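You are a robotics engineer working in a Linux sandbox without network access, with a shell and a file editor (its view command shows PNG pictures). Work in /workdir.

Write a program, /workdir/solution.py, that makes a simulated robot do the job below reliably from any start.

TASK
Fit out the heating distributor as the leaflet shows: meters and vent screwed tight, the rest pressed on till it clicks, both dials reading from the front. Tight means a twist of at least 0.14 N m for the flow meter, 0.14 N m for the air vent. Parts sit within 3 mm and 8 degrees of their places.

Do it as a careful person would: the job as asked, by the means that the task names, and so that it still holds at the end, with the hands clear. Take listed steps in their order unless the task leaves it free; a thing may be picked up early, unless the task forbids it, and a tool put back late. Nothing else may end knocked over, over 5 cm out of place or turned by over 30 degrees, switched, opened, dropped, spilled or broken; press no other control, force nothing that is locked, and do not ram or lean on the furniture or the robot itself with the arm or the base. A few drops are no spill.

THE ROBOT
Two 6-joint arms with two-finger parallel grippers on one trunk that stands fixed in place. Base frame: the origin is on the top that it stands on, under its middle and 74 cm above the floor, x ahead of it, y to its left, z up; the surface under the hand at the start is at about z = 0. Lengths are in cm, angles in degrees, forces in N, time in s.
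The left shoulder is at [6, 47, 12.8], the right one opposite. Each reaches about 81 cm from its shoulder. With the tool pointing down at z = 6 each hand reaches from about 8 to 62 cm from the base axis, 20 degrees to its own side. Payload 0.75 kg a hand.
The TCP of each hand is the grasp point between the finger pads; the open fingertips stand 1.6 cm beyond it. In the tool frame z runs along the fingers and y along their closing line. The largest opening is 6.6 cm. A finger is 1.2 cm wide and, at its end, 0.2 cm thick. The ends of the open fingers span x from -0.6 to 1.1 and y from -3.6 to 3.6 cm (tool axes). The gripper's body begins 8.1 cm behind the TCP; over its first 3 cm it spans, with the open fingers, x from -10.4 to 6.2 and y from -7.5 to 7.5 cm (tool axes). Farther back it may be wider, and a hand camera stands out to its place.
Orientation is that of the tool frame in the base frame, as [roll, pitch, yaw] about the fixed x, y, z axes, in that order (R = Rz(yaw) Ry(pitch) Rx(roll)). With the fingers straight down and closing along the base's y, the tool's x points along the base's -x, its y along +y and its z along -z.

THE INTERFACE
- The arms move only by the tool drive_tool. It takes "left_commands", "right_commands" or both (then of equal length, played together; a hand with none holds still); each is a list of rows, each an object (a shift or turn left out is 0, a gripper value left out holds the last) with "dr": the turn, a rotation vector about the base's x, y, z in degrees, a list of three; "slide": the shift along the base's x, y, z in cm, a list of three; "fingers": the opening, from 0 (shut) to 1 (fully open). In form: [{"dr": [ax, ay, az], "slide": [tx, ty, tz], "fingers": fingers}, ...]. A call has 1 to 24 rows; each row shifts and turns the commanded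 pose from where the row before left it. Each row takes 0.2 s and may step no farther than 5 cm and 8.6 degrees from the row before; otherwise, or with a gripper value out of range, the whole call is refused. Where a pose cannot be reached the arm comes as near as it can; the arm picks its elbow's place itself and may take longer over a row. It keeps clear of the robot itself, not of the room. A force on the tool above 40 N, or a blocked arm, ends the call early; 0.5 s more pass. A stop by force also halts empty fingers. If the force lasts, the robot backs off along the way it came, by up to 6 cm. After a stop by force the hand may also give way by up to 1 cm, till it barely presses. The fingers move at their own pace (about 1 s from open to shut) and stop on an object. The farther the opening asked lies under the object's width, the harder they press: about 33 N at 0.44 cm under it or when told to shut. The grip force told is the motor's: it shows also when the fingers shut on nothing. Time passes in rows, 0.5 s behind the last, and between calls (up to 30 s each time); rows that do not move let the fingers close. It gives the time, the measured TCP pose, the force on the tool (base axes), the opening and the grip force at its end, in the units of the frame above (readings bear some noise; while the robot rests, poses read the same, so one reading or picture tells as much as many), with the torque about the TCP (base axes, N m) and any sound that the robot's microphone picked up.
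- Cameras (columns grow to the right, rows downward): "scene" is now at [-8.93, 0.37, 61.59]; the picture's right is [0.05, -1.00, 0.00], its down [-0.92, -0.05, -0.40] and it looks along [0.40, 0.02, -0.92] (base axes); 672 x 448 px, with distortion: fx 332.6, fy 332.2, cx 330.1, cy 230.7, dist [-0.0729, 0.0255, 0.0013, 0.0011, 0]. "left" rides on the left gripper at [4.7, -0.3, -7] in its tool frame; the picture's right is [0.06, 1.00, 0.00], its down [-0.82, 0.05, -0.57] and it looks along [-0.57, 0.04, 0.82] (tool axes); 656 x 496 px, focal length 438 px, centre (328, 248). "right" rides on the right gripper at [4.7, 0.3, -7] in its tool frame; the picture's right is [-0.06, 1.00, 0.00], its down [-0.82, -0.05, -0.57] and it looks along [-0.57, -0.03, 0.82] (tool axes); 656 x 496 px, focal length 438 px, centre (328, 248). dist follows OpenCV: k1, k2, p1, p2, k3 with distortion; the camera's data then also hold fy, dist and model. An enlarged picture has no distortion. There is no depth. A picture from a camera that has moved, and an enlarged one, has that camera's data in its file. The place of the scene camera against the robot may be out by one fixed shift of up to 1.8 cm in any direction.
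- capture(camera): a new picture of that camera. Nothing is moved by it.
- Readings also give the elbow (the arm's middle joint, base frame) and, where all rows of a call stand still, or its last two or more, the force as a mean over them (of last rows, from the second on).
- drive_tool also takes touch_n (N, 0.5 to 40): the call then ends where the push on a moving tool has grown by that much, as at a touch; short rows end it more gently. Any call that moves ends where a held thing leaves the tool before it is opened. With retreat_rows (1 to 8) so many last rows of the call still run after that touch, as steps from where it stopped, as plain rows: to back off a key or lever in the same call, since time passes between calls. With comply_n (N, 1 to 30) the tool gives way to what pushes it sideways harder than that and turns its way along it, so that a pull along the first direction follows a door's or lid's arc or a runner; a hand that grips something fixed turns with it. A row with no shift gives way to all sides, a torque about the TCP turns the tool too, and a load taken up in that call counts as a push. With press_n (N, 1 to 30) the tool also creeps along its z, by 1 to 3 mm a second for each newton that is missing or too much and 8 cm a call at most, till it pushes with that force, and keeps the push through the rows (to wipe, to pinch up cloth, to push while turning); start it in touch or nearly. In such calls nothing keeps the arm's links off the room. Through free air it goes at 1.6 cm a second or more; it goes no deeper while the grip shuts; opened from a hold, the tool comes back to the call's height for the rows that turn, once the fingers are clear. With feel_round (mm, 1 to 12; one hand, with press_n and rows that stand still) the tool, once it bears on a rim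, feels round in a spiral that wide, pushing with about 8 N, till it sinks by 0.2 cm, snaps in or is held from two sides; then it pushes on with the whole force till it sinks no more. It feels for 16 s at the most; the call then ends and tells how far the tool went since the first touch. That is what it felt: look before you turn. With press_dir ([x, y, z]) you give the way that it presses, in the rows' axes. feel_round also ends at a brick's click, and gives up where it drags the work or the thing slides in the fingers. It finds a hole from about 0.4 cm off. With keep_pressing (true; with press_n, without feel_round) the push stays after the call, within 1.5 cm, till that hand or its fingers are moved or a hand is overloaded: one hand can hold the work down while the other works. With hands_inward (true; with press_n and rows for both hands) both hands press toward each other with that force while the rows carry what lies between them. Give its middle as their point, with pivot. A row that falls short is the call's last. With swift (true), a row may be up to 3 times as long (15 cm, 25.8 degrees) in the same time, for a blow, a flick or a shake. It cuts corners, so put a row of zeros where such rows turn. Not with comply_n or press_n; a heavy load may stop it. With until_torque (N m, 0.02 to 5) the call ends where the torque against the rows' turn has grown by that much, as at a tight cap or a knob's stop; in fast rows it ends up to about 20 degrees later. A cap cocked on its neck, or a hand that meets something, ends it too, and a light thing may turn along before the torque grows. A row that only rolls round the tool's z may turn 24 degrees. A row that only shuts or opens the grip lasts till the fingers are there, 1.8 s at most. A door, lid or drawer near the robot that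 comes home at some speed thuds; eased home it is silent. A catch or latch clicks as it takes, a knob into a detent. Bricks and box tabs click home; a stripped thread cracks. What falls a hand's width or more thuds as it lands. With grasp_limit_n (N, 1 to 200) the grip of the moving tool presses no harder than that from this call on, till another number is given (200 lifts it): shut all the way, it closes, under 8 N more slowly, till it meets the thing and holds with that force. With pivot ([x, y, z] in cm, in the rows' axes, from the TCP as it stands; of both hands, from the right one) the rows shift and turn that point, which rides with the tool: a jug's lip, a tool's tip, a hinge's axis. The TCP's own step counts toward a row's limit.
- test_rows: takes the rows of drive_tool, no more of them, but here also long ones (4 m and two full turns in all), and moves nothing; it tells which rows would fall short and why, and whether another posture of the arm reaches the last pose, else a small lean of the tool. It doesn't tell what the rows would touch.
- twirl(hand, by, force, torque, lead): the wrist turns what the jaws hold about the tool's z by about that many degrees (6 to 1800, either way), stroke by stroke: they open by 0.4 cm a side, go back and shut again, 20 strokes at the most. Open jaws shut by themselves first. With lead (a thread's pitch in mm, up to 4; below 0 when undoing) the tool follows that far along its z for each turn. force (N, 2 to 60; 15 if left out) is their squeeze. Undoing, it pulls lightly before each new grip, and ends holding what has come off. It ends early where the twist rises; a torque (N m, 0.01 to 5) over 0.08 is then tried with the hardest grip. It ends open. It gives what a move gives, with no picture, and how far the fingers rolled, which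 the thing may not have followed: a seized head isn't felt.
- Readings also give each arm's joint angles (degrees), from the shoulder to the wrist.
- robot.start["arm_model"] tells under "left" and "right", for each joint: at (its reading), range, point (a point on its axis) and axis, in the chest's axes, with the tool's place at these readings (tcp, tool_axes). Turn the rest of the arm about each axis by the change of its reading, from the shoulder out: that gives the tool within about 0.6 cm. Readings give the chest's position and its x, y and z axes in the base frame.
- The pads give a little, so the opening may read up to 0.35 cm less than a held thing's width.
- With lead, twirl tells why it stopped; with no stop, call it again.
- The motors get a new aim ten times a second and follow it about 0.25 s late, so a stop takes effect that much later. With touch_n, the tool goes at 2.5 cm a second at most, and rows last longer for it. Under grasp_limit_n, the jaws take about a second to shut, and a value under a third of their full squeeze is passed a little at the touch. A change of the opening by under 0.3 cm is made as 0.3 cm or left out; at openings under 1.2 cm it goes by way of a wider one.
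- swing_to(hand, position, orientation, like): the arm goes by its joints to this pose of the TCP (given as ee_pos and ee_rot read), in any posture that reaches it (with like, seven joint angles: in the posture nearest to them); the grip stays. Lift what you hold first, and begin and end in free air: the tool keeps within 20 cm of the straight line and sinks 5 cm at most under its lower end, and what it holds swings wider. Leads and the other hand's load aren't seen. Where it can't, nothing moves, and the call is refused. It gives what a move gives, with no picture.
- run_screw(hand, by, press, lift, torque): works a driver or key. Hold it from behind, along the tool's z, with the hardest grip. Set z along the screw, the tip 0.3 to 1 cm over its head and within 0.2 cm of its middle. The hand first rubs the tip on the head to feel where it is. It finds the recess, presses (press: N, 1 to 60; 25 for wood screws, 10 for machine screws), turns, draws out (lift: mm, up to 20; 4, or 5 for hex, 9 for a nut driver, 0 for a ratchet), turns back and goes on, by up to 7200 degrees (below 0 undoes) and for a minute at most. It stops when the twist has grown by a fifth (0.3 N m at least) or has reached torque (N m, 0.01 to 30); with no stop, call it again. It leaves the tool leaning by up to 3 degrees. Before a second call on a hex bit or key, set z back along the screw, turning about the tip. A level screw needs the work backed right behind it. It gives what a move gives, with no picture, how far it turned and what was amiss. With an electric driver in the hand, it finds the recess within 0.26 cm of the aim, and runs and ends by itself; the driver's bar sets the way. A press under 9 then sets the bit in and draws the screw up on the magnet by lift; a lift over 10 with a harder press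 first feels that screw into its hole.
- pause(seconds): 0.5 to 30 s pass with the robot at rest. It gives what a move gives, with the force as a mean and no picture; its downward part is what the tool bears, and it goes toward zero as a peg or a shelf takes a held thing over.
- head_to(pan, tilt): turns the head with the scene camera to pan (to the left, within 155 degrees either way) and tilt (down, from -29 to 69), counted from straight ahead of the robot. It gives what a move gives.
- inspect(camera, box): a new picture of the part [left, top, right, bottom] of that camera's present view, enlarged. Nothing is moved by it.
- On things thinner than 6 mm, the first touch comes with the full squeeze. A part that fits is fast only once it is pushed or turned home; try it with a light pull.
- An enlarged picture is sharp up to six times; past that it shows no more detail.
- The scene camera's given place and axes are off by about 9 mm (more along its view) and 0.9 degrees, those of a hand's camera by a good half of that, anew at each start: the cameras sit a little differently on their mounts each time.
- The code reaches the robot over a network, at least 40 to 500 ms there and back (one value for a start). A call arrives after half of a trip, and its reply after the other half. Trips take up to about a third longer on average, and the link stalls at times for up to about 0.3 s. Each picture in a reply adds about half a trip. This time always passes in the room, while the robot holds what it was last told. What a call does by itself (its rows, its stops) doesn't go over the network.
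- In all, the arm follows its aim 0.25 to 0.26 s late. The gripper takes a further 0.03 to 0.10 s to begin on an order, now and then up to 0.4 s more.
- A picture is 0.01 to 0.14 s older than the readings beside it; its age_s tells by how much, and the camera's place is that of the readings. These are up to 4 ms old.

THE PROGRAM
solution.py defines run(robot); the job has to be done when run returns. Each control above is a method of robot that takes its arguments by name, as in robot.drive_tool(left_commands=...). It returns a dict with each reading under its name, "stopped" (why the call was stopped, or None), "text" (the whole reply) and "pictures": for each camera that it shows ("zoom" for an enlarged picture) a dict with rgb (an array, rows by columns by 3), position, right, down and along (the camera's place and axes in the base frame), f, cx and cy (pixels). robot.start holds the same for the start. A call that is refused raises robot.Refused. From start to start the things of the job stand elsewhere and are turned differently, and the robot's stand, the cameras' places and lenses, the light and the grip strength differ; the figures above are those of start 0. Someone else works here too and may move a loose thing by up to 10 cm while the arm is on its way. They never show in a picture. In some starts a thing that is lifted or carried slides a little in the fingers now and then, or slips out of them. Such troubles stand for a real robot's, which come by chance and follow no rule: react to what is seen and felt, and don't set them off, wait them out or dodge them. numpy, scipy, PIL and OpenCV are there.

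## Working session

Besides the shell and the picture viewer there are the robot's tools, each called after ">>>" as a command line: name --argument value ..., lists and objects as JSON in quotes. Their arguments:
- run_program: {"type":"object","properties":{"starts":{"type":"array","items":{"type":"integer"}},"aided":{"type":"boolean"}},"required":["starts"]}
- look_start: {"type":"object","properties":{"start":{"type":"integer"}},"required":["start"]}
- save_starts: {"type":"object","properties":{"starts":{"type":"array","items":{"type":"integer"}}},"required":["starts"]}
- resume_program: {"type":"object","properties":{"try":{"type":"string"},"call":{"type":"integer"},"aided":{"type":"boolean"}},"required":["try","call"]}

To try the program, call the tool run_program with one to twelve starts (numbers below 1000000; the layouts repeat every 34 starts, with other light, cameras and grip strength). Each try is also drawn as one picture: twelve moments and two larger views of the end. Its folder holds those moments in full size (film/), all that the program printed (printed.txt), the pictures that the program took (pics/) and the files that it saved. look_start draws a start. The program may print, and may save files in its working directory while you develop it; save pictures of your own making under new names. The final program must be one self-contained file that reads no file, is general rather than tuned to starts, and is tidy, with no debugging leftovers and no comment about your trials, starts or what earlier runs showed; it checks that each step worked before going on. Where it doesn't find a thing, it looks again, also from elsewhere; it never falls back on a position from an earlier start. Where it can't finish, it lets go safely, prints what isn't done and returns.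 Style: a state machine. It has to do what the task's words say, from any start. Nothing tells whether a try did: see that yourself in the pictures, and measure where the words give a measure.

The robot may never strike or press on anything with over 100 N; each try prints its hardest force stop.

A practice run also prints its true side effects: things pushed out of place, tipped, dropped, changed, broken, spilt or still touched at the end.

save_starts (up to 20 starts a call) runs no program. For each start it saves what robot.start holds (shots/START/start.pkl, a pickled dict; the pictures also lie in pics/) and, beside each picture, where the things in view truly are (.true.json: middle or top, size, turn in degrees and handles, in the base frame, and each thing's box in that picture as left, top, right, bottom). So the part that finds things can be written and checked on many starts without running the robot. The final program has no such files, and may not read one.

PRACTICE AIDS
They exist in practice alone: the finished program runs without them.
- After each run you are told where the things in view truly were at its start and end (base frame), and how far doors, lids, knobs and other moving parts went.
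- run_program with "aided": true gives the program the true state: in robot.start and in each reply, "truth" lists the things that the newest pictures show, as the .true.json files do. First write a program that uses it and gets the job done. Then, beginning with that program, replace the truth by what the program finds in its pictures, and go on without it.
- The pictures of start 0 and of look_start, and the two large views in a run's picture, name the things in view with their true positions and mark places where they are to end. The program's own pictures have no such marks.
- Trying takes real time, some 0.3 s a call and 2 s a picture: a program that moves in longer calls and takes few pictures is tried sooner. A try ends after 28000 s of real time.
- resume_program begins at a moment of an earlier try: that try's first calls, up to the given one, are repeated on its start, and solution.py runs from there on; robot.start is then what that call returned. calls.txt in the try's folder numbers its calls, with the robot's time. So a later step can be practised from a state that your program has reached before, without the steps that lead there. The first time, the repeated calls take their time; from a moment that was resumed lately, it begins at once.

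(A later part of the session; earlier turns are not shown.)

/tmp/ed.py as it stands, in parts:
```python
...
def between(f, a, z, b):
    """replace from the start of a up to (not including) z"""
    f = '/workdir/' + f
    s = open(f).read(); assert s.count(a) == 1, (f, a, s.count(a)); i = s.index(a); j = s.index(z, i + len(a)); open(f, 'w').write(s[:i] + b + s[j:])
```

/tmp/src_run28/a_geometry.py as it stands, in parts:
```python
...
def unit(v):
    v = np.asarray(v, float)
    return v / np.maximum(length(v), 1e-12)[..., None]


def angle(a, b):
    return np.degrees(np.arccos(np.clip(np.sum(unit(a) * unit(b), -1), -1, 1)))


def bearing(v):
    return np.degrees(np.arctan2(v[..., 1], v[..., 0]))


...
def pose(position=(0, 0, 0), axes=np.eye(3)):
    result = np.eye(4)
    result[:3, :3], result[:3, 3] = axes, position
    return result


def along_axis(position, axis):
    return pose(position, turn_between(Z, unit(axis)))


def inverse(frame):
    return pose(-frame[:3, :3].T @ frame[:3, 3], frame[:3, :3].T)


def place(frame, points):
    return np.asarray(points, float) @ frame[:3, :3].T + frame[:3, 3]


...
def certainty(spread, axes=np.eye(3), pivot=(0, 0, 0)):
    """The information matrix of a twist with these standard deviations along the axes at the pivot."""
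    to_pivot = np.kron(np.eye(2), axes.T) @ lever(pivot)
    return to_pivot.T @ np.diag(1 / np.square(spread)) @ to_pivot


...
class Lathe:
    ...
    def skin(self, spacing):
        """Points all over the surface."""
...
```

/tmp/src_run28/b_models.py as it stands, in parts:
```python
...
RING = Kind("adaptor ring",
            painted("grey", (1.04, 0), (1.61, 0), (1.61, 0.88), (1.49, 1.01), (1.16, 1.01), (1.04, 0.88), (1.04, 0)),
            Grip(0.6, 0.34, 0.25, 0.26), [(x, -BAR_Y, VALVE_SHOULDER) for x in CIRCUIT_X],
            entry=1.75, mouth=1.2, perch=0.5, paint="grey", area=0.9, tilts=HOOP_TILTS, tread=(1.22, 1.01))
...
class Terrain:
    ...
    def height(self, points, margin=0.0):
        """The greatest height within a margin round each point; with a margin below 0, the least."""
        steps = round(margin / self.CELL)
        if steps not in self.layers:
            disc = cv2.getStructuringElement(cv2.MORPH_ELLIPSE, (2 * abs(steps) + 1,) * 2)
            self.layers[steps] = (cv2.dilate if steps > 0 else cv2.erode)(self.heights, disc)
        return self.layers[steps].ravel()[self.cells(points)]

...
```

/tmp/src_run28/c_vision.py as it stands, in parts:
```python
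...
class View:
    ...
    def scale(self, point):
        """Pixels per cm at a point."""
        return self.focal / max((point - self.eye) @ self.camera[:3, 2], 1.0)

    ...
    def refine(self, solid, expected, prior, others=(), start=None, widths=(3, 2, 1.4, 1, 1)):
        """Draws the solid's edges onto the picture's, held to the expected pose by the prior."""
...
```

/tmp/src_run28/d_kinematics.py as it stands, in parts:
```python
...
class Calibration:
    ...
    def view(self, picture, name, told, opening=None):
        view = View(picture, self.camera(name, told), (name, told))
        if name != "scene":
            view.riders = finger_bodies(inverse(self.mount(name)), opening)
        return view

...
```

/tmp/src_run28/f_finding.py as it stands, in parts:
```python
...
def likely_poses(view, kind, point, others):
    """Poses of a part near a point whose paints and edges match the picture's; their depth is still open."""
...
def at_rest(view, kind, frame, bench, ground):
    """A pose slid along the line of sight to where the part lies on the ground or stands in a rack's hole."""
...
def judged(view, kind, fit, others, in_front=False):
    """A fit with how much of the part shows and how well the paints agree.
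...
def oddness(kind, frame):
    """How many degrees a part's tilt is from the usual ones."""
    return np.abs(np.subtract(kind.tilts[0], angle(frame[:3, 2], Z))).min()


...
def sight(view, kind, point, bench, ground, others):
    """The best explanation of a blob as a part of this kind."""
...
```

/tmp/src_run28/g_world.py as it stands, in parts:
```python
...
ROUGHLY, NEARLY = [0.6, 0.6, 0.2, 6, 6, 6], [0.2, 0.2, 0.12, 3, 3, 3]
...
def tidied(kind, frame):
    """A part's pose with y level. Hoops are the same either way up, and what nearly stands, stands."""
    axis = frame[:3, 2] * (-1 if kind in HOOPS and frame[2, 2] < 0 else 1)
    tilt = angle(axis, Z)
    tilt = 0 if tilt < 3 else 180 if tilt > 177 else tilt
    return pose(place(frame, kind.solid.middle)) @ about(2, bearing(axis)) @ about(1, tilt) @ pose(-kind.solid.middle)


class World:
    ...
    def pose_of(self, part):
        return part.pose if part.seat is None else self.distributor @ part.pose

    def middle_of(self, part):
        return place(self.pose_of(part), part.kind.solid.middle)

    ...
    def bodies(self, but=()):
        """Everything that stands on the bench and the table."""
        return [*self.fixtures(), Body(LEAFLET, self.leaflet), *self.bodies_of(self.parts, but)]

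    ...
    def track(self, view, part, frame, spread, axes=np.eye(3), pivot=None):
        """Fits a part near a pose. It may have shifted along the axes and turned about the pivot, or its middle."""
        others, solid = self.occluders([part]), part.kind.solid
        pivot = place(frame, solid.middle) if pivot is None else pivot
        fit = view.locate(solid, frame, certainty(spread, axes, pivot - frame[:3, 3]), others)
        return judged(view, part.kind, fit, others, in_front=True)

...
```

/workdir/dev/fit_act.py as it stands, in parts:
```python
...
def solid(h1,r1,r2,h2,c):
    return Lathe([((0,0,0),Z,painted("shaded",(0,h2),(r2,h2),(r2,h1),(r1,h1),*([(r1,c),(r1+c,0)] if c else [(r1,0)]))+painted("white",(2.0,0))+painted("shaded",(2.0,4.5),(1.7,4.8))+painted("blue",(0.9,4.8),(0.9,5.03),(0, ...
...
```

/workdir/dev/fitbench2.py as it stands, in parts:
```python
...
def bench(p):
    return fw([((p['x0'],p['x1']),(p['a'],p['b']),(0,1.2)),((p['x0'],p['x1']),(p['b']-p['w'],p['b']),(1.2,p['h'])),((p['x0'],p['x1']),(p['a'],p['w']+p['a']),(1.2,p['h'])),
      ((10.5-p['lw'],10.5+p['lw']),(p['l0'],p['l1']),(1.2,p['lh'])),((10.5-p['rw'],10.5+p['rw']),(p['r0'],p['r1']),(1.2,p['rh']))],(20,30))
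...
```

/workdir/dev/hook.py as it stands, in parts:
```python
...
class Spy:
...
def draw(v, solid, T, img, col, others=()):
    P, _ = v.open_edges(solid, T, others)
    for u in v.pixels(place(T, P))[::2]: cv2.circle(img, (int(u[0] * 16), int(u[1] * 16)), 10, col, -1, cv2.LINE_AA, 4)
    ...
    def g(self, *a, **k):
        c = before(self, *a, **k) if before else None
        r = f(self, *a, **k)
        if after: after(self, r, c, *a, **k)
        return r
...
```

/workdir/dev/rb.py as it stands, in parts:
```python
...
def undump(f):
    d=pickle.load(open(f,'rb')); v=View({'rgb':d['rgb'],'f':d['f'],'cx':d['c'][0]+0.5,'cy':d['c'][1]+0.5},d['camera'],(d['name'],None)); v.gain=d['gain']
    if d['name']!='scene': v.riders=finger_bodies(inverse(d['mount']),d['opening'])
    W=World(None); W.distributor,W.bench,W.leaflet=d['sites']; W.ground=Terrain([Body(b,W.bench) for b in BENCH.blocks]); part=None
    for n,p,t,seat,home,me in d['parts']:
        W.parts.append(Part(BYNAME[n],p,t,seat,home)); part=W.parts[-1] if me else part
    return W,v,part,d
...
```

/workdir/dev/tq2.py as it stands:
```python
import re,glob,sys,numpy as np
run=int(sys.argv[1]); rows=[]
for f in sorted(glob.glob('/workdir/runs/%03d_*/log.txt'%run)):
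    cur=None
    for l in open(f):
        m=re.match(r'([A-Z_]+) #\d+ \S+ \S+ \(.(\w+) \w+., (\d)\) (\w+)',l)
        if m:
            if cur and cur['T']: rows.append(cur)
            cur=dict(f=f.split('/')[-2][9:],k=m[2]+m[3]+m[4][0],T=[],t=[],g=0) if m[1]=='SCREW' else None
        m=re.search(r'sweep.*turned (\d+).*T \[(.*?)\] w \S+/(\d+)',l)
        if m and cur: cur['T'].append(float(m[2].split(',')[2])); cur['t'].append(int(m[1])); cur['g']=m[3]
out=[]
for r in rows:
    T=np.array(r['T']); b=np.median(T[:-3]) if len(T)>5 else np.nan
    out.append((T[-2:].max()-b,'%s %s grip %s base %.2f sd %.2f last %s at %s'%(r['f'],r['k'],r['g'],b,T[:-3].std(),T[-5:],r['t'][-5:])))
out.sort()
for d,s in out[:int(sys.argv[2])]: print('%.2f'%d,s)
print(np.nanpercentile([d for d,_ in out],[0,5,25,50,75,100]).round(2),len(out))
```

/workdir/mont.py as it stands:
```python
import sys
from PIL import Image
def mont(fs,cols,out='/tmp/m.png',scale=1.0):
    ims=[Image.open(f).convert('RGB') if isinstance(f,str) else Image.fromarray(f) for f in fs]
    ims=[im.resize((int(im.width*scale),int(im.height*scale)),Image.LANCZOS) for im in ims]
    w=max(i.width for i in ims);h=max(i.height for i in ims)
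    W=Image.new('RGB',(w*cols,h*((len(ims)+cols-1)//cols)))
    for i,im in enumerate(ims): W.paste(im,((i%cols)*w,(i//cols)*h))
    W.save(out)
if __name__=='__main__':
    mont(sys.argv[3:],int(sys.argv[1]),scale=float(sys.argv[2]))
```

```bash
cd /workdir/dev && cat lib.py | head -20; cat > t_spot103.py <<'E'
from rb import *
import sys
for f in sorted(glob.glob('/workdir/runs/028_start103/d*_spot.pkl')):
    W,v,p,d=undump(f)
    fr=W.pose_of(p)
    s=W.track(v,p,fr,ROUGHLY)
    print(f[-14:],'track sup %.2f agr %.2f shr %.2f'%(s.support,s.agreement,s.share),'tilt %.0f'%angle(s.pose[:3,2],Z),place(s.pose,p.kind.solid.middle).round(2))
    L=likely_poses(v,p.kind,W.middle_of(p),W.bodies([p]))
    print('  likely',[(round(angle(g[:3,2],Z)),round(bearing(g[:3,2])),len(at_rest(v,p.kind,g,W.bench,W.ground))) for g in L], 'true bearing',bearing(fr[:3,2]))
    fresh=sight(v,p.kind,W.middle_of(p),W.bench,W.ground,W.bodies([p]))
    print('  fresh',fresh and fresh[2:])
    fl=tidied(p.kind,along_axis(W.middle_of(p),unit(fr[:3,2]*[1,1,0]))@pose(-p.kind.solid.middle))
    s=W.track(v,p,fl,ROUGHLY)
    print('  level sup %.2f agr %.2f shr %.2f'%(s.support,s.agreement,s.share),'tilt %.0f'%angle(s.pose[:3,2],Z),place(s.pose,p.kind.solid.middle).round(2))
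E
python3 t_spot103.py
```

```text
import sys,glob,pickle,time,json
sys.path.insert(0,'/workdir')
for _f in sorted(glob.glob('/workdir/src/*.py')): exec(compile(open(_f).read(),_f,'exec'))
from mont import mont
np.set_printoptions(precision=2,suppress=True,linewidth=170)
def draw(v,solid,T,others=(),img=None,scale=1,col=(0,255,0)):
    P,_=v.open_edges(solid,T,others); uv=v.pixels(place(T,P))
    if img is None: img=cv2.resize(v.rgb,None,fx=scale,fy=scale,interpolation=cv2.INTER_CUBIC)
    for u in (uv+0.5)*scale-0.5: cv2.circle(img,(int(u[0]*16),int(u[1]*16)),12,col,-1,cv2.LINE_AA,4)
    return img
def oldview(cal,pic):
    if pic['cam']=='scene': told=camera_pose(pic); return View(pic,cal.camera('scene',told)),told
    h=pic['hand']; q=joints_for(h,pose(pic['tp'],pic['tR']))
    return View(pic,cal.camera(h,q),finger_bodies(tool_at(h,q+cal.offsets(h)),pic['w'])),q
def bundle(make,p,free,items,widths,reg=1.0):
    """items: [view,pose,prior,expected,others]"""
    for sg in widths:
        S=make(p); Ss=[make({**p,k:p[k]+1e-7}) for k in free]
        A=np.eye(len(free))*reg; b=np.zeros(len(free)); scs=[]
        for it in items:
d0772_spot.pkl track sup 0.44 agr 0.93 shr 0.97 tilt 97 [ 20.38 -18.63   3.17]
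  likely [(90, 120, 1), (90, 108, 1), (180, 0, 1)] true bearing 114.35069401196569
  fresh None
  level sup 0.65 agr 0.98 shr 0.96 tilt 90 [ 20.39 -18.66   3.26]
d0784_spot.pkl track sup 0.45 agr 0.93 shr 0.95 tilt 98 [ 20.28 -18.63   3.15]
  likely [(90, 120, 1), (90, 108, 1), (90, -60, 1)] true bearing 114.71510623212161
  fresh None
  level sup 0.65 agr 0.98 shr 0.94 tilt 90 [ 20.28 -18.67   3.27]
d0947_spot.pkl track sup 0.44 agr 0.93 shr 0.95 tilt 98 [ 20.27 -18.77   3.17]
  likely [(90, 120, 1), (90, 108, 1), (90, -60, 1)] true bearing 114.56613748472745
  fresh None
  level sup 0.65 agr 0.97 shr 0.94 tilt 90 [ 20.28 -18.81   3.29]
d0959_spot.pkl track sup 0.43 agr 0.93 shr 0.97 tilt 98 [ 20.21 -18.76   3.16]
  likely [(90, 120, 1), (90, 108, 1), (180, 0, 1)] true bearing 114.61505065229143
  fresh None
  level sup 0.65 agr 0.98 shr 0.94 tilt 90 [ 20.23 -18.81   3.25]
d1033_spot.pkl track sup 0.39 agr 0.86 shr 0.98 tilt 101 [ 20.13 -18.65   3.39]
  likely [(90, 120, 1), (90, 108, 1), (90, -60, 1)] true bearing 114.59736897455157
  fresh None
  level sup 0.66 agr 0.98 shr 0.96 tilt 90 [ 20.22 -18.8    3.28]
d1045_spot.pkl track sup 0.41 agr 0.85 shr 0.94 tilt 99 [ 20.14 -18.58   3.21]
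  likely [(90, 120, 1), (90, 108, 1), (180, 0, 1)] true bearing 114.7353489396043
  fresh None
  level sup 0.65 agr 0.97 shr 0.90 tilt 90 [ 20.23 -18.79   3.27]
d1119_spot.pkl track sup 0.39 agr 0.85 shr 0.91 tilt 102 [ 20.11 -18.69   3.32]
  likely [(90, 120, 1), (90, 108, 1), (180, 0, 1)] true bearing 114.63310863592491
  fresh None
  level sup 0.64 agr 0.96 shr 0.87 tilt 90 [ 20.19 -18.82   3.25]
d1131_spot.pkl track sup 0.44 agr 0.93 shr 0.95 tilt 98 [ 20.24 -18.78   3.16]
  likely [(90, 120, 1), (90, 108, 1), (180, 0, 1)] true bearing 114.72718376563414
  fresh None
  level sup 0.65 agr 0.98 shr 0.94 tilt 90 [ 20.25 -18.81   3.28]
```

```bash
cd /workdir/dev && cat > t_spot103b.py <<'E'
from rb import *
W,v,p,d=undump('/workdir/runs/028_start103/d0947_spot.pkl')
kind=p.kind; point=W.middle_of(p); others=W.bodies([p]); bench,ground=W.bench,W.ground; view=v
print('bench',W.bench[:3,3],bearing(W.bench[:3,0]), place(inverse(W.bench),point))
coarse = max(2.0, 0.22 * view.scale(point)); print(coarse)
def sh(tag,f): print('   ',tag,place(f,kind.solid.middle),'tilt %.1f bear %.1f'%(angle(f[:3,2],Z),bearing(f[:3,2])))
img=None
for guess in likely_poses(view, kind, point, others):
    prior = certainty([0.5, 0.5, 0.2, *[3 if angle(guess[:3, 2], Z) < 1 else 7] * 3])
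    sh('guess',guess)
    for frame in at_rest(view, kind, guess, bench, ground):
        sh('rest',frame)
        frame = view.refine(kind.solid, frame, prior, others, widths=coarse * np.array([1, 0.7, 0.45])).pose
        sh('coarse',frame)
        frame = min(at_rest(view, kind, frame, bench, ground), key=lambda rest: abs(rest[2, 3] - frame[2, 3]),default=frame)
        sh('rest2',frame)
        fit = view.refine(kind.solid, frame, prior, others, widths=(0.35 * coarse + 0.7, 1, 1))
        sh('fine',fit.pose); print(judged(view,kind,fit,others)[2:])
        if img is None: img=draw(v,kind.solid,fit.pose,scale=2)
fr=W.pose_of(p)
fl=tidied(p.kind,along_axis(W.middle_of(p),unit(fr[:3,2]*[1,1,0]))@pose(-p.kind.solid.middle))
s=W.track(v,p,fl,ROUGHLY); img2=draw(v,kind.solid,s.pose,scale=2)
cv2.imwrite('/tmp/m.png',np.hstack([img[:450,400:850],img2[:450,400:850]])[...,::-1])
E
python3 t_spot103b.py; grep -n "ACTUATOR" ../src/b_models.py; grep -n -A12 "^ACTUATOR" ../src/b_models.py
```

```text
bench [33.17  4.46  0.  ] -1.3387358076320202 [-12.68 -23.29   3.41]
6.643352128966193
    guess [ 20.27 -18.65   3.52] tilt 90.0 bear 120.0
    rest [ 20.35 -18.77   3.2 ] tilt 90.0 bear 120.0
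    coarse [ 20.26 -18.76   3.05] tilt 96.9 bear 116.5
    rest2 [ 20.17 -18.63   3.42] tilt 96.9 bear 116.5
    fine [ 20.25 -18.74   3.2 ] tilt 98.1 bear 116.0
(np.float64(0.41621869277306794), np.float64(0.924546733047023), np.float64(0.9530685920577617), np.float64(7.463989051196137))
    guess [ 20.04 -18.75   3.51] tilt 90.0 bear 108.0
    rest [ 20.11 -18.86   3.2 ] tilt 90.0 bear 108.0
    coarse [ 20.26 -18.76   3.04] tilt 96.9 bear 115.7
    rest2 [ 20.17 -18.62   3.42] tilt 96.9 bear 115.7
    fine [ 20.25 -18.74   3.2 ] tilt 98.0 bear 116.0
(np.float64(0.41596112889427284), np.float64(0.9239280426659972), np.float64(0.9548736462093863), np.float64(7.4626066901892125))
    guess [ 20.35 -18.87   3.62] tilt 90.0 bear -60.0
    rest [ 20.46 -19.03   3.2 ] tilt 90.0 bear -60.0
    coarse [ 20.32 -18.92   3.42] tilt 88.3 bear -63.8
    rest2 [ 20.36 -18.98   3.27] tilt 88.3 bear -63.8
    fine [ 20.37 -18.98   3.31] tilt 87.9 bear -63.8
(np.float64(0.43894935435368565), np.float64(0.8165776135753079), np.float64(0.96415770609319), np.float64(5.980904642076884))
157:ACTUATOR = Kind("actuator head",
167:RESTS_ON = {COLLAR: METER, ACTUATOR: RING}
169:KINDS = (METER, VENT, COLLAR, RING, ACTUATOR, RED_DIAL, BLUE_DIAL)      # in the leaflet's order
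157:ACTUATOR = Kind("actuator head",
158-                painted("shaded", (0, 1.72), (1.09, 1.72), (1.09, 0.88), (1.66, 0.88), (1.66, 0.16))
159-                + painted("white", (2.0, 0)) + painted("shaded", (2.0, 4.5), (1.7, 4.8))
160-                + painted("blue", (0.9, 4.8), (0.9, 5.03), (0, 5.03)),
161-                Grip(2.6, 0.9, 0.2, 1.0), [(x, -BAR_Y, VALVE_SHOULDER + 0.16) for x in CIRCUIT_X],
162-                entry=1.6, mouth=0.88, perch=0.45, paint="white", area=3.5, tilts=((0, 90, 180), (18, 72, 108, 162)),
163-                tread=(1.25, 4.8), spares=((2.6, 0.45), (1.0, 0.45), (4.0, 0.45)))
164-RED_DIAL, BLUE_DIAL = dial_kind("red", BAR_Y), dial_kind("blue", -BAR_Y)
165-DIALS, THREADED, HOOPS = (RED_DIAL, BLUE_DIAL), (METER, VENT), (COLLAR, RING)
166-TURNED = THREADED + DIALS
167-RESTS_ON = {COLLAR: METER, ACTUATOR: RING}
168-NEEDLE = 150       # the bearing, on an upright dial, of the number that its needle points to
169-KINDS = (METER, VENT, COLLAR, RING, ACTUATOR, RED_DIAL, BLUE_DIAL)      # in the leaflet's order
```

View /tmp/m.png

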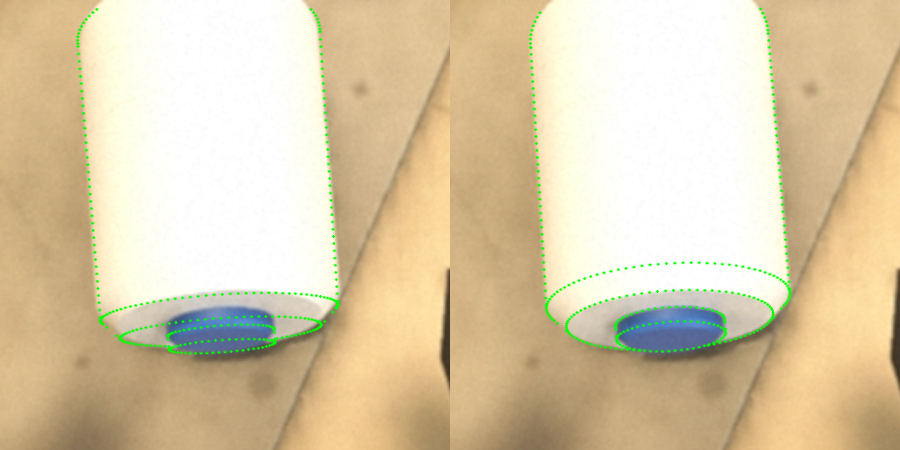

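```bash
cd /workdir && cat src/h_planning.py; cat dev/bench.py; cat dev/ev.py; cat dev/ed.py
```

```text
# ------------------------------------------------------------------ planning
# A grasp is the tool's pose in the part's frame. It leans from the part's axis about the line
# that the fingers close along; spun about that axis, it is the same grasp.

LEANS = np.arange(-180, 180, 5.0)
STAND_OFF = 7.0
FINGER_POINTS = np.vstack([lattice(FINGER_CORNERS, (12, 2, 4)),
                           lattice(box((1.2, 2.75), (0.4, 4.2), (-8.1, -4.1)).corners, (2, 4, 3))])
BODY_POINTS = np.vstack([lattice(block.corners, 2 + (np.ptp(block.corners, axis=0) / 2.2).astype(int))
                         for block in HAND_BLOCKS])
# How wide a gap the fingers leave round a part, how far they then keep from other things, and what that costs.
FINGER_ROOM = ((0.55, 0.4, 0), (0.45, 0.2, 0.5), (0.35, 0, 1.5), (0.2, 0, 3))
SET_DOWN_COST, REGRASP_COST, SPARE_COST, PUT_AWAY_COST = 2.0, 1.2, 2.5, 25.0
SPOT_AREAS = ((20, 0), (12, 0), (19, 8), (19, -8), (11, 9), (11, -9), (24, 22), (24, -22), (31, 35), (31, -35))

Stance = namedtuple("Stance", "cost hand tool opening")
NO_STANCE = Stance(np.inf, None, None, None)


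def finger_points(opening):
    points = FINGER_POINTS + Y * opening / 2
    return np.vstack([points, points * [1, -1, 1]])


def backed_off(tool, distance):
    return tool @ pose(-Z * distance)


@functools.cache
def grasps_of(kind, spare=()):
    """The grasps at each lean, for the usual grip or a spare one."""
    height, depth, offset, floor = *(spare or kind.grip[:2]), *kind.grip[2:]
    grasps = pose(Z * height) @ about(1, LEANS) @ POINTING_DOWN @ pose((-offset, 0, depth - FINGERTIP))
    lowest = place_all(grasps, FINGER_CORNERS[:2])[..., 2].min(1)
    grasps[:, 2, 3] += np.maximum(floor - lowest, 0) * (np.abs(LEANS) <= 65)
    return grasps


def strain(hand, tools):
    """What it costs the arm to take up these poses. Stretched out, it can't move finely or push."""
    joints = joints_for(hand, tools)
    margins = joint_margins(joints)
    cost = 2 * np.sum(ramp(margins, 14, 0) ** 2, -1) + np.abs(joints[..., 3]) / 250 + np.abs(joints[..., 5]) / 600
    cost += 4 * ramp(joints[..., 2], 74, 31) ** 2
    return np.where(margins.min(-1) > 3, cost, np.inf)


def crowding(terrain, kind, tools):
    """What the things round the hand cost at these poses, and how far it may open there."""
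    cost, opening = np.full(len(tools), np.inf), np.zeros(len(tools))
    left = np.flatnonzero(terrain.headroom(place_all(tools, finger_points(2 * kind.radius + 0.3))) > 0.05)
    body = place_all(tools[left], np.vstack([BODY_POINTS, BODY_POINTS[::3] - Z * STAND_OFF]))
    clear = terrain.headroom(body, 0.8) > 0.5
    left, snug = left[clear], 1.5 * ramp(terrain.headroom(body[clear], 1.6), 1.6, 0.4)
    for gap, margin, price in FINGER_ROOM:
        clear = terrain.headroom(place_all(tools[left], finger_points(2 * (kind.radius + gap))), margin) > 0.05
        cost[left[clear]], opening[left[clear]] = price + snug[clear], 2 * (kind.radius + gap)
        left, snug = left[~clear], snug[~clear]
    sight_line = line((4.7, 0, -7 - STAND_OFF), (0, 0, 0), 0.7)
    return cost + 1.5 * (terrain.headroom(place_all(tools, sight_line)) < 0), opening


def rated(hand, kind, frame, grasps, terrain, step=10):
    """Costs, tool poses and openings for grasps (rows) spun round a part's axis (columns)."""
    tools = frame @ about(2, np.arange(0, 360, step)) @ grasps[:, None]
    slant, cant = angle(tools[..., :3, 2], -Z), np.degrees(np.abs(np.arcsin(np.clip(tools[..., 2, 1], -1, 1))))
    cost, opening = np.where((slant < 76) & (cant < 41), (slant / 40) ** 2 + (cant / 15) ** 2, np.inf), 0 * slant
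    live = np.isfinite(cost)
    cost[live] += (strain(hand, tools[live]) + strain(hand, shifted(tools[live], 1.5 * Z))) / 2
    live = np.isfinite(cost)
    if live.any():
        extra, opening[live] = crowding(terrain, kind, tools[live])
        cost[live] += extra
    return cost, tools, opening


def longest_stroke(hand, cost, tools):
    """The indices of the longest clockwise run of spins that the arm can turn through."""
    joints, count = joints_for(hand, tools), len(tools)
    usable = np.isfinite(cost) & (cost < cost.min() + 2)
    best, run = [], []
    for index in np.arange(2 * count, 0, -1) % count:
        if not usable[index] or (run and np.abs(joints[index] - joints[run[-1]]).max() > 35):
            run = []
        if usable[index]:
            run.append(index)
            best = max(best, run[:], key=len)
    return best[:count]


def driving_costs(hand, kind, seat, terrain):
    """What it costs with each grasp to screw or press a part home."""
    costs = np.full(len(LEANS), np.inf)
    near = np.flatnonzero(np.abs(LEANS) <= 35)
    for index, cost, tools in zip(near, *rated(hand, kind, seat, grasps_of(kind)[near], terrain)[:2]):
        if kind in TURNED:
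            stroke = longest_stroke(hand, cost, tools)
            if len(stroke) > 4:
                costs[index] = cost[stroke].mean() + 25 / len(stroke) + (LEANS[index] / 10) ** 2
        else:
            costs[index] = cost.min() + (LEANS[index] / 12) ** 2
    return costs


def flat_spots(terrain, ground, reach):
    """One place in each area where the ground is flat and bare that far round."""
    ring = np.vstack([about(2, np.arange(0, 360, 10))[:, :3, 0] * radius for radius in line(0, reach, 0.5)])
    for area in SPOT_AREAS:
        points = np.pad(area + grid(*[np.arange(-4.5, 5, 1.5)] * 2).reshape(-1, 2), ((0, 0), (0, 1)))
        points[:, 2] = ground.height(points)
        around = points[:, None] + ring
        flat = (np.abs(terrain.height(around) - points[:, 2:]).max(1) < 0.1) & (points[:, 2] < BOARD_TOP + 0.1)
        if flat.any():
            clutter = np.mean(terrain.height(points[:, None] + 2 * ring * [1, 1, 0]) > BOARD_TOP + 0.1, 1)
            yield points[flat][np.argmin((length(points[:, :2] - area) + 25 * clutter)[flat])]


def resting_poses(kind, terrain, ground, lying):
    """Poses to set a part down in on its way, each with the risk that it doesn't stay so."""
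    skin, risk = kind.solid.skin(0.5), 2.0 if kind in THREADED else 0.5 if kind in DIALS else 0.0
    found = [(pose(point), risk) for point in flat_spots(terrain, ground, kind.radius + 1.2)]
    for point in flat_spots(terrain, ground, kind.solid.size + 0.8) if lying else ():
        for heading in range(0, 360, 30):
            frame = pose(point) @ about(2, heading) @ about(1, 90) @ pose(-Z * kind.grip.height)
            found.append((shifted(frame, Z * (point[2] - place(frame, skin)[:, 2].min())), 1.0))
    return found


def squared_up(grasp):
    """The same grasp, spun so that the fingers close along the part's y."""
    return about(2, 90 - bearing(grasp[:3, 1])) @ grasp


class Plan:
    """The cheapest ways to bring a part of some kind home in one seat, by way of the table if need be.

    Unless it has to `fetch` the part, that rests in the seat already. One that is put `aside` goes only to the table.
    """

    def __init__(self, world, kind, index, fetch, aside=False):
        self.world, self.kind, self.index, self.aside = world, kind, index, aside
        terrain = self.terrain()
        self.driving = {hand: driving_costs(hand, kind, self.seat, terrain) for hand in HANDS}
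        self.regrasp = REGRASP_COST + min(costs.min() for costs in self.driving.values())
        self.finishing = {hand: np.minimum(self.driving[hand] + (np.inf if kind in TURNED else 0), self.regrasp)
                          for hand in HANDS}
        self.spots, self.onward = [], {(): self.driving}
        self.spares = kind.spares if fetch else ()
        if fetch:
            self.add_spots(terrain, any(part.pose[2, 2] < 0.5 for part in world.loose(kind)))

    @property
    def seat(self):
        return self.world.seat(self.kind, self.index)

    def terrain(self, part=None):
        return self.world.terrain([part, self.world.seated(self.kind, self.index)])

    def costs_at(self, frame, terrain, spare=(), step=30):
        """What it costs each hand, at each lean, to hold a part at this pose."""
        return np.array([rated(hand, self.kind, frame, grasps_of(self.kind, spare), terrain, step)[0].min(1)
                         for hand in HANDS])

    def direct(self, terrain, spare=()):
        return self.costs_at(self.seat, terrain, spare, 20) + [self.finishing[hand] for hand in HANDS]

    def add_spots(self, terrain, lying):
        """Works out what it costs to go on from each place where a part could be set down."""
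        poses = resting_poses(self.kind, terrain, self.world.ground, lying)
        costs = np.reshape([self.costs_at(frame, terrain) for frame, _ in poses], (-1, len(HANDS), len(LEANS)))
        direct = onward = self.direct(terrain)
        for _ in range(3):
            values = np.add((costs + onward).min((1, 2)), [risk for _, risk in poses]) + SET_DOWN_COST
            by_table = (costs + values[:, None, None]).min(0, initial=np.inf)
            onward = np.minimum(direct, by_table)
        onward = by_table if self.aside else onward
        self.onward[()] = dict(zip(HANDS, np.minimum(onward, PUT_AWAY_COST)))
        self.spots = [(frame, value) for (frame, _), value in zip(poses, values) if np.isfinite(value)]

    def onward_with(self, spare):
        """What it costs each hand, at each lean, to go on with a part that it holds."""
        if spare not in self.onward:
            terrain = self.terrain()
            ways = [self.direct(terrain, spare),
                    *(self.costs_at(frame, terrain, spare) + value for frame, value in self.spots)]
            self.onward[spare] = dict(zip(HANDS, np.minimum(np.min(ways, 0), PUT_AWAY_COST) + SPARE_COST))
        return self.onward[spare]

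    def reluctance(self, arm, tools, inertia=0.3):
        """A cost for a change of posture, and for poses like those that have gone wrong."""
        cost = inertia * ramp(np.abs(joints_for(arm.hand, backed_off(tools, STAND_OFF)) - arm.joints).max(-1), 5, 40)
        for tool in self.world.shunned:
            near = length(tools[..., :3, 3] - tool[:3, 3]) < 2.5
            cost += near * ramp(angle(tools[..., :3, 0], tool[:3, 0]), 40, 10)
        return cost

    def blindness(self, tools):
        """A cost for poses from which the hand's camera sees little of the distributor."""
        ahead = np.sum((tools[..., :3, 3] - self.world.distributor[:3, 3]) * tools[..., :3, 0] * [1, 1, 0], -1)
        return 1.5 * ramp(ahead, -3, -11)

    def best_pick(self, part, arms, inertia=0.3):
        """The cheapest way to take hold of a part, with the cost of all that follows."""
        terrain, frame, best = self.world.terrain([part]), self.world.grasp_frame(part), NO_STANCE
        for spare in [(), *self.spares]:
            for hand, arm in arms.items():
                cost, tools, opening = rated(hand, self.kind, frame, grasps_of(self.kind, spare), terrain)
                if cost.min() + SPARE_COST * bool(spare) < best.cost:
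                    cost += self.onward_with(spare)[hand][:, None] + self.reluctance(arm, tools, inertia)
                    index = np.unravel_index(cost.argmin(), cost.shape)
                    best = Stance(cost[index], hand, tools[index], opening[index]) if cost[index] < best.cost else best
            if best.cost < 9:
                break
        return best

    def best_drop(self, part, arm, grasp, seat_allowed=True):
        """The stance at the cheapest place for a held part, and whether that is the seat."""
        terrain, choices = self.terrain(part), []
        targets = [(self.seat, self.finishing[arm.hand][nearest_lean(grasp)], True)] if seat_allowed else []
        tips = place(grasp, finger_points(2 * self.kind.radius))
        for frame, value in self.spots:
            if terrain.headroom(place(frame, self.kind.solid.skin(0.5)), 0.8) > -0.1:
                short = np.clip(0.15 - terrain.headroom(place(frame, tips)), 0, 0.6)
                targets.append((shifted(frame, short * Z), value + 3 * short, False))
        for frame, value, is_seat in targets:
            (cost,), (tools,), (opening,) = rated(arm.hand, self.kind, frame, grasp[None], terrain)
            cost += value + self.reluctance(arm, tools) + is_seat * self.blindness(tools)
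            best = cost.argmin()
            choices.append((Stance(cost[best], arm.hand, tools[best], opening[best]), is_seat))
        return min(choices, key=lambda choice: choice[0].cost, default=(NO_STANCE, False))

    def any_drop(self, part, arm, grasp):
        """A stance to let a held part go just over bare ground, however it then comes to lie."""
        terrain, reach = self.terrain(part), self.kind.solid.size + 1
        held = place(inverse(grasp), self.kind.solid.skin(0.5))
        middle, points = held.mean(0), np.vstack([held, finger_points(arm.opening + 1)])
        spins, leans = np.arange(0, 360, 20.0), np.arange(-40, 41, 10.0)
        turns = (about(2, spins) @ about(1, leans)[:, None] @ POINTING_DOWN @ pose(-middle)).reshape(-1, 4, 4)
        tools = np.array([pose(point) @ turns for point in flat_spots(terrain, self.world.ground, reach)])
        tools[..., 2, 3] += 0.1 - terrain.headroom(place_all(tools, points))
        tilts = angle((tools @ inverse(grasp))[..., :3, 2], Z)
        cost = strain(arm.hand, tools) + np.abs(tilts[..., None] - self.kind.tilts[0]).min(-1) / 10
        cost += tools[..., 2, 3] + 20 * (terrain.headroom(place_all(tools, BODY_POINTS), 0.8) < 0.5)
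        best = np.unravel_index(cost.argmin(), cost.shape)
        return Stance(cost[best], arm.hand, tools[best], 2 * self.kind.radius + 1)

    def best_stroke(self, part):
        """The hand, the grasp, the clockwise run of spins and the opening to turn a seated part with."""
        hand = min(HANDS, key=lambda hand: self.driving[hand].min())
        grasp = grasps_of(self.kind)[self.driving[hand].argmin()]
        (cost,), (tools,), (opening,) = rated(hand, self.kind, self.seat, grasp[None], self.terrain(part))
        run = longest_stroke(hand, cost, tools)
        return hand, grasp, 10.0 * (run[0] - np.arange(len(run))), opening[run].min()


def on_top(kind, seat, tool):
    """The tool's pose, turned like this one, with its fingertips on a part that is home."""
    tip = (0.35 - 0.35 * np.clip(tool[2, 0] / 0.15, -1, 1), 0, FINGERTIP)
    return shifted(tool, place(seat, kind.tread[1] * Z) - place(tool, tip))


def nearest_lean(grasp):
    return np.abs(wrap(LEANS - np.degrees(np.arctan2(grasp[2, 0], -grasp[2, 2])))).argmin()


def way(hand, joints, goal, points, terrain):
    """A path of joint angles to a tool pose that keeps these points of the hand clear, as low as may be."""
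    start, choices = tool_at(hand, joints), []
    for height, detour in itertools.product((0, 5, 8, 11, 14, 17, 20, 24, 28), (False, True)):
        up, over = (shifted(tool, Z * max(0, height - place(tool, points)[:, 2].min())) for tool in (start, goal))
        stops = [joints_toward(hand, up), joints_toward(hand, over)]
        if detour:
            middle = (stops[0] + stops[1]) / 2
            bent = joints_for(hand, pose((*SHOULDER[hand][:2], height + 4)) @ pose(36 * X) @ POINTING_DOWN)
            stops.insert(1, np.r_[middle[0], bent[1:5], middle[5]])
        trail = np.vstack([line(a, b, 2.5) for a, b in zip(stops, stops[1:])])
        room = terrain.headroom(place_all(tool_at(hand, trail), points), 1.4).min()
        choices.append((room, [*straight(hand, start, up), *stops[1:], *straight(hand, over, goal)]))
        if room > 1.5:
            break
    return max(choices, key=lambda choice: choice[0])[1]


def looking_at(hand, point, distance, spin=0, lean=0):
    """A tool pose from which the hand's camera sees a point, leaning outward."""
    facing = pose(point) @ about(2, bearing(np.subtract(point, SHOULDER[hand])) + spin) @ about(1, -lean)
    return within_reach(hand, facing @ POINTING_DOWN @ pose((0.3 * distance - 4.7, 0, 7 - 0.95 * distance)))


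from w22 import *
import os
from multiprocessing import Pool
BYNAME={k.name:k for k in KINDS}
SETS=[(14,s) for s in STARTS]+[(22,s) for s in (0,1,4,5,8,10,12)]+[(23,s) for s in (35,38,42,44,46,41,45,47,48,50)]
def get(run,s):
    if run==14:
        d,cal,v,hv=quick(s); W=World(cal); W.learn_sites(v); W.find_leaflet(v); views=[v]+hv
        truth=json.load(open('/workdir/shots/%d/pics/000_scene.true.json'%s))['things']
    else:
        W,views,truth=load22(s,run); W.parts.clear()
        if run==23: views=views[:1]+views[9:]
    D=truth[0]; G=W.distributor@inverse(pose([*D['centre'][:2],0])@about(2,D['yaw']))
    lab=[(BYNAME[t['name']],np.array(t['centre'],float),t['tilt']) for t in truth[1:]]
    if os.path.exists('labels.pkl'): lab+=[(BYNAME[n],p,t) for n,p,t in pickle.load(open('labels.pkl','rb')).get(s%34,[])]
    return W,views,lab,G
def detect(W,v):
    return find_parts(v,KINDS,W.bench,W.ground,W.bodies())
def job(a):
    run,s,which=a; W,views,lab,G=get(run,s); out=[]
    for i,v in enumerate(views):
        if which=='scene' and i: break
        t=time.time(); f=detect(W,v); out.append((run,s,i,time.time()-t,[(x.kind.name,x.pose,x.support,x.agreement,x.share,quality(x)) for x in f]))
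    return out
if __name__=='__main__':
    which=sys.argv[1]
    with Pool(2) as p: R=sum(p.map(job,[(r,s,which if r==23 else 'scene') for r,s in SETS],1),[])
    pickle.dump(R,open('/tmp/bench_%s.pkl'%which,'wb')); print(len(R),np.mean([r[3] for r in R if r[2]==0]),np.mean([r[3] for r in R]))
from bench import *
def visible(W,v,lab,G,l):
    p=place(G,l[1]); r=l[0].radius*0.8
    pts,_=v.across(p,r,r/2); pts=pts.reshape(-1,3); pts=pts+unit(v.eye-pts)*r
    oth=W.occluders()+[Body(b,np.eye(4)) for b in STANDS]
    return v.shows(pts,oth,12).mean()>0.85 and length(p-v.eye)<min(v.focal/8.5,v.eye[2]/0.45)-3
def evaluate(which,show=True):
    R=pickle.load(open('/tmp/bench_%s.pkl'%which,'rb')); FN=[];FP=[];n=Counter(); seen={}
    for run,s in SETS:
        W,views,lab,G=get(run,s)
        for r in R:
            if r[:2]!=(run,s): continue
            v=views[r[2]]; typ='S' if r[2]==0 else 'H'; det=[(BYNAME[d[0]],place(d[1],BYNAME[d[0]].solid.middle),d) for d in r[4]]
            for j,l in enumerate(lab):
                hit=[d for d in det if d[0] is l[0] and length(d[1]-place(G,l[1]))<1.5]
                if run==23: seen[s,j,l[0].name,tuple(l[1].round())]=seen.get((s,j,l[0].name,tuple(l[1].round())),0)+bool(hit)
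                if hit:
                    n[typ,'tp']+=1; t=angle(hit[0][2][1][:3,2],Z); dt=abs(t-l[2]) if l[0] not in HOOPS else abs(min(t,180-t)-min(l[2],180-l[2]))
                    n[typ,'tilt']+=dt>12
                elif visible(W,v,lab,G,l): n[typ,'fn']+=1; FN.append((run,s,r[2],l[0].name,place(G,l[1]),l[2]))
            for d in det:
                if not any(l[0] is d[0] and length(d[1]-place(G,l[1]))<1.5 for l in lab): n[typ,'fp']+=1; FP.append((run,s,r[2],d[0].name,d[1],d[2]))
    print(sorted(n.items())); print('FN',Counter((f[3],f[2]==0) for f in FN)); print('FP',Counter((f[3],f[2]==0) for f in FP)); print('rare',[(k[0],k[2][:8],*map(int,k[3][:2]),c) for k,c in seen.items() if c<2] if which=='all' else '')
    pickle.dump((FN,FP),open('/tmp/errs.pkl','wb'))
if __name__=='__main__': evaluate(sys.argv[1])
def sub(f, a, b, n=1):
    f = '/workdir/' + f
    s = open(f).read(); assert s.count(a) >= 1, (f, a); assert n != 1 or s.count(a) == 1, (f, a, s.count(a)); open(f, 'w').write(s.replace(a, b))
def between(f, a, z, b):
    """replace from the start of a up to (not including) z"""
    f = '/workdir/' + f
    s = open(f).read(); assert s.count(a) == 1, (f, a, s.count(a)); i = s.index(a); j = s.index(z, i + len(a)); open(f, 'w').write(s[:i] + b + s[j:])
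```

```bash
cd /workdir/dev && (time python3 bench.py all) 2>&1 | tail -4 && python3 ev.py all
```

```text
real	4m16.051s
user	8m25.987s
sys	0m1.796s
[(('H', 'fn'), 24), (('H', 'fp'), 14), (('H', 'tilt'), np.int64(2)), (('H', 'tp'), 791), (('S', 'fn'), 9), (('S', 'fp'), 4), (('S', 'tilt'), np.int64(4)), (('S', 'tp'), 535)]
FN Counter({('adaptor ring', False): 13, ('adaptor ring', True): 7, ('flow meter', False): 7, ('actuator head', False): 3, ('blue dial', True): 1, ('red dial', True): 1, ('lock collar', False): 1})
FP Counter({('lock collar', False): 4, ('air vent', False): 4, ('flow meter', False): 3, ('air vent', True): 2, ('blue dial', True): 1, ('red dial', True): 1, ('red dial', False): 1, ('blue dial', False): 1, ('adaptor ring', False): 1})
rare [(38, 'adaptor ', 4, 29, 1), (46, 'actuator', 12, -32, 1), (45, 'adaptor ', 17, 32, 1)]
```

```bash
cd /workdir && for s in 68 69 71 73 74 75 77 79 82 83 106; do echo "== $s: $(grep -c . runs/028_start$s/log.txt) lines; $(tail -1 runs/028_start$s/log.txt | cut -c1-30) lost $(grep -c '^LOST' runs/028_start$s/log.txt) search $(grep -c '^SEARCH' runs/028_start$s/log.txt) spotF $(grep -c 'spot.*False' runs/028_start$s/log.txt) holdF $(grep -c 'hold.*False' runs/028_start$s/log.txt) maxsb $(grep -o 'sb[0-9.]*' runs/028_start$s/log.txt | cut -c3- | sort -n | tail -1)"; grep MISHAP runs/028_start$s/log.txt | cut -c1-150; done; python3 dev/tq2.py 28 8 2>&1 | tail -12
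```

```text
== 68: 718 lines;   -0.18   0.33  29.77   5.72 - lost 0 search 0 spotF 0 holdF 0 maxsb 1.0
MISHAP #745 press_on_top stopped in row 1 (left hand): the force on the tool passed its limit at 40 N (the readings are from after the stop); the comm
== 69: 786 lines;    0.16   0.91  31.84   5.46 - lost 1 search 0 spotF 2 holdF 0 maxsb 2.3
MISHAP #934 pick the blue dial isn't where it was
== 71: 716 lines;    0.21   0.28  31.35  -5.4  - lost 0 search 0 spotF 0 holdF 1 maxsb 2.2
== 73: 712 lines;    0.01   0.79  30.39   5.68 - lost 0 search 0 spotF 0 holdF 0 maxsb 1.5
== 74: 885 lines;  32.51 -5.16 -0.37] lost 3 search 0 spotF 2 holdF 1 maxsb 2.7
MISHAP #294 carry stopped in row 6 (left hand): the held thing left the tool; the commanded pose is now the measured one
MISHAP #686 pick the adaptor ring isn't where it was
MISHAP #1055 put_away stopped in row 1 (right hand): the held thing left the tool; the commanded pose is now the measured one
== 75: 987 lines;   -0.24   0.22  33.6   -6.   - lost 3 search 1 spotF 2 holdF 0 maxsb 4.4
MISHAP #891 carry stopped in row 17 (right hand): the held thing left the tool; the commanded pose is now the measured one
== 77: 716 lines;    0.78  -0.73  31.53  -4.2  - lost 0 search 0 spotF 0 holdF 0 maxsb 0.6
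== 79: 771 lines;   -0.24  -0.98  30.88  -4.27 - lost 2 search 0 spotF 2 holdF 0 maxsb 2.3
MISHAP #436 pick the lock collar isn't where it was
MISHAP #706 carry stopped in row 5 (right hand): the held thing left the tool; the commanded pose is now the measured one
== 82: 740 lines;    0.26  -0.01  31.84  -4.26 - lost 0 search 0 spotF 0 holdF 0 maxsb 0.6
== 83: 775 lines;   -0.18   0.78  31.    -4.69 - lost 0 search 0 spotF 0 holdF 0 maxsb 1.5
== 106: 742 lines;   -0.51   0.07  31.71   6.21 1 lost 1 search 0 spotF 2 holdF 0 maxsb 1.7
MISHAP #448 perch the lock collar doesn't go into its seat
MISHAP #649 pick the adaptor ring isn't where it was
0.21 69 flow3r grip 20 base 0.05 sd 0.02 last [0.02 0.04 0.04 0.26 0.23] at [960, 990, 1020, 1050, 1080]
0.22 77 flow3r grip 22 base 0.07 sd 0.02 last [0.11 0.04 0.03 0.28 0.27] at [960, 990, 1020, 1050, 1080]
0.22 77 flow1r grip 24 base 0.07 sd 0.02 last [0.05 0.09 0.19 0.29 0.29] at [1140, 1170, 1200, 1230, 1260]
0.22 103 flow3r grip 20 base 0.06 sd 0.02 last [0.05 0.03 0.08 0.24 0.28] at [960, 990, 1020, 1050, 1080]
0.22 83 flow0l grip 21 base 0.05 sd 0.02 last [0.03 0.05 0.04 0.27 0.25] at [960, 990, 1020, 1050, 1080]
0.22 82 flow1r grip 20 base 0.07 sd 0.03 last [0.08 0.07 0.05 0.27 0.29] at [960, 990, 1020, 1050, 1080]
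0.23 77 air0r grip 21 base 0.06 sd 0.04 last [0.06 0.04 0.18 0.29 0.27] at [990, 1020, 1050, 1080, 1110]
0.23 79 flow2r grip 22 base 0.06 sd 0.04 last [ 0.06 -0.02  0.03  0.28  0.29] at [960, 990, 1020, 1050, 1080]
[0.21 0.22 0.25 0.28 0.31 0.4 ] 60
```

```bash
cd /workdir/dev && python3 - <<'E'
from ed import *
between('src/f_finding.py','def sight(view','def find_parts','''def fit_at_rest(view, kind, frame, swings, bench, ground, others):
    """Fits a resting part that may swing from this pose by so many degrees about x, y and z."""
    coarse, prior = max(2.0, 0.22 * view.scale(frame[:3, 3])), certainty([0.5, 0.5, 0.2, *swings])
    frame = view.refine(kind.solid, frame, prior, others, widths=coarse * np.array([1, 0.7, 0.45])).pose
    frame = min(at_rest(view, kind, frame, bench, ground), key=lambda rest: abs(rest[2, 3] - frame[2, 3]),
                default=frame)
    return view.refine(kind.solid, frame, prior, others, widths=(0.35 * coarse + 0.7, 1, 1))


def sight(view, kind, point, bench, ground, others):
    """The best explanation of a blob as a part of this kind."""
    found = []
    for guess in likely_poses(view, kind, point, others):
        swing = 3 if angle(guess[:3, 2], Z) < 1 else 7
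        for frame in at_rest(view, kind, guess, bench, ground):
            fits = [fit_at_rest(view, kind, frame, [swing] * 3, bench, ground, others)]
            if oddness(kind, guess) < 1 and oddness(kind, fits[0].pose) > 4:
                fits.append(fit_at_rest(view, kind, frame, [0.3, 0.3, swing], bench, ground, others))
            for fit in fits:
                odd = oddness(kind, fit.pose)
                edge_on = abs(angle(fit.pose[:3, 2], point - view.eye) - 90) < min(25, odd / 3)
                if odd > 12 and np.ptp(ground.height(place(fit.pose, kind.solid.skin(0.5)), 0.4)) < 0.1:
                    fit = fit._replace(support=0.85 * fit.support)
                if not (kind is RING and edge_on):
                    found.append(judged(view, kind, fit, others))
    return max(filter(believable, found), key=merit, default=None)


''')
E
python3 t_spot103.py | grep -v likely; (time python3 bench.py all) 2>&1 | tail -4 && python3 ev.py all
```

```text
d0772_spot.pkl track sup 0.44 agr 0.93 shr 0.97 tilt 97 [ 20.38 -18.63   3.17]
  fresh (np.float64(0.6529421229508339), np.float64(0.9771860908059513), np.float64(0.9645390070921985), np.float64(13.559739612028425))
  level sup 0.65 agr 0.98 shr 0.96 tilt 90 [ 20.39 -18.66   3.26]
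d0784_spot.pkl track sup 0.45 agr 0.93 shr 0.95 tilt 98 [ 20.28 -18.63   3.15]
  fresh (np.float64(0.6525285908997874), np.float64(0.9786378111287358), np.float64(0.9360568383658969), np.float64(13.167615947813639))
  level sup 0.65 agr 0.98 shr 0.94 tilt 90 [ 20.28 -18.67   3.27]
d0947_spot.pkl track sup 0.44 agr 0.93 shr 0.95 tilt 98 [ 20.27 -18.77   3.17]
  fresh (np.float64(0.6507093075092789), np.float64(0.9721192325800376), np.float64(0.9365079365079365), np.float64(13.05038185541578))
  level sup 0.65 agr 0.97 shr 0.94 tilt 90 [ 20.28 -18.81   3.29]
d0959_spot.pkl track sup 0.43 agr 0.93 shr 0.97 tilt 98 [ 20.21 -18.76   3.16]
  fresh (np.float64(0.6549043073428251), np.float64(0.9778033934618584), np.float64(0.9359430604982206), np.float64(13.167484258565263))
  level sup 0.65 agr 0.98 shr 0.94 tilt 90 [ 20.23 -18.81   3.25]
d1033_spot.pkl track sup 0.39 agr 0.86 shr 0.98 tilt 101 [ 20.13 -18.65   3.39]
  fresh (np.float64(0.6588841582472266), np.float64(0.9768602843678326), np.float64(0.9646017699115044), np.float64(13.698931956131336))
  level sup 0.66 agr 0.98 shr 0.96 tilt 90 [ 20.22 -18.8    3.28]
d1045_spot.pkl track sup 0.41 agr 0.85 shr 0.94 tilt 99 [ 20.14 -18.58   3.21]
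  fresh (np.float64(0.6500265484304686), np.float64(0.9712455137368518), np.float64(0.904424778761062), np.float64(12.522447233695134))
  level sup 0.65 agr 0.97 shr 0.90 tilt 90 [ 20.23 -18.79   3.27]
d1119_spot.pkl track sup 0.39 agr 0.85 shr 0.91 tilt 102 [ 20.11 -18.69   3.32]
  fresh (np.float64(0.6421886922810423), np.float64(0.9664568572874493), np.float64(0.872791519434629), np.float64(11.838347174268337))
  level sup 0.64 agr 0.96 shr 0.87 tilt 90 [ 20.19 -18.82   3.25]
d1131_spot.pkl track sup 0.44 agr 0.93 shr 0.95 tilt 98 [ 20.24 -18.78   3.16]
  fresh (np.float64(0.6524955592891166), np.float64(0.9793159022475734), np.float64(0.9361702127659575), np.float64(13.210623263405482))
  level sup 0.65 agr 0.98 shr 0.94 tilt 90 [ 20.25 -18.81   3.28]

real	4m55.513s
user	9m43.142s
sys	0m1.874s
[(('H', 'fn'), 23), (('H', 'fp'), 16), (('H', 'tilt'), np.int64(2)), (('H', 'tp'), 793), (('S', 'fn'), 9), (('S', 'fp'), 4), (('S', 'tilt'), np.int64(4)), (('S', 'tp'), 535)]
FN Counter({('adaptor ring', False): 13, ('adaptor ring', True): 7, ('flow meter', False): 6, ('actuator head', False): 3, ('blue dial', True): 1, ('red dial', True): 1, ('lock collar', False): 1})
FP Counter({('flow meter', False): 5, ('lock collar', False): 4, ('air vent', False): 4, ('air vent', True): 2, ('blue dial', True): 1, ('red dial', True): 1, ('red dial', False): 1, ('blue dial', False): 1, ('adaptor ring', False): 1})
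rare [(38, 'adaptor ', 4, 29, 1), (46, 'actuator', 12, -32, 1), (45, 'adaptor ', 17, 32, 1)]
```

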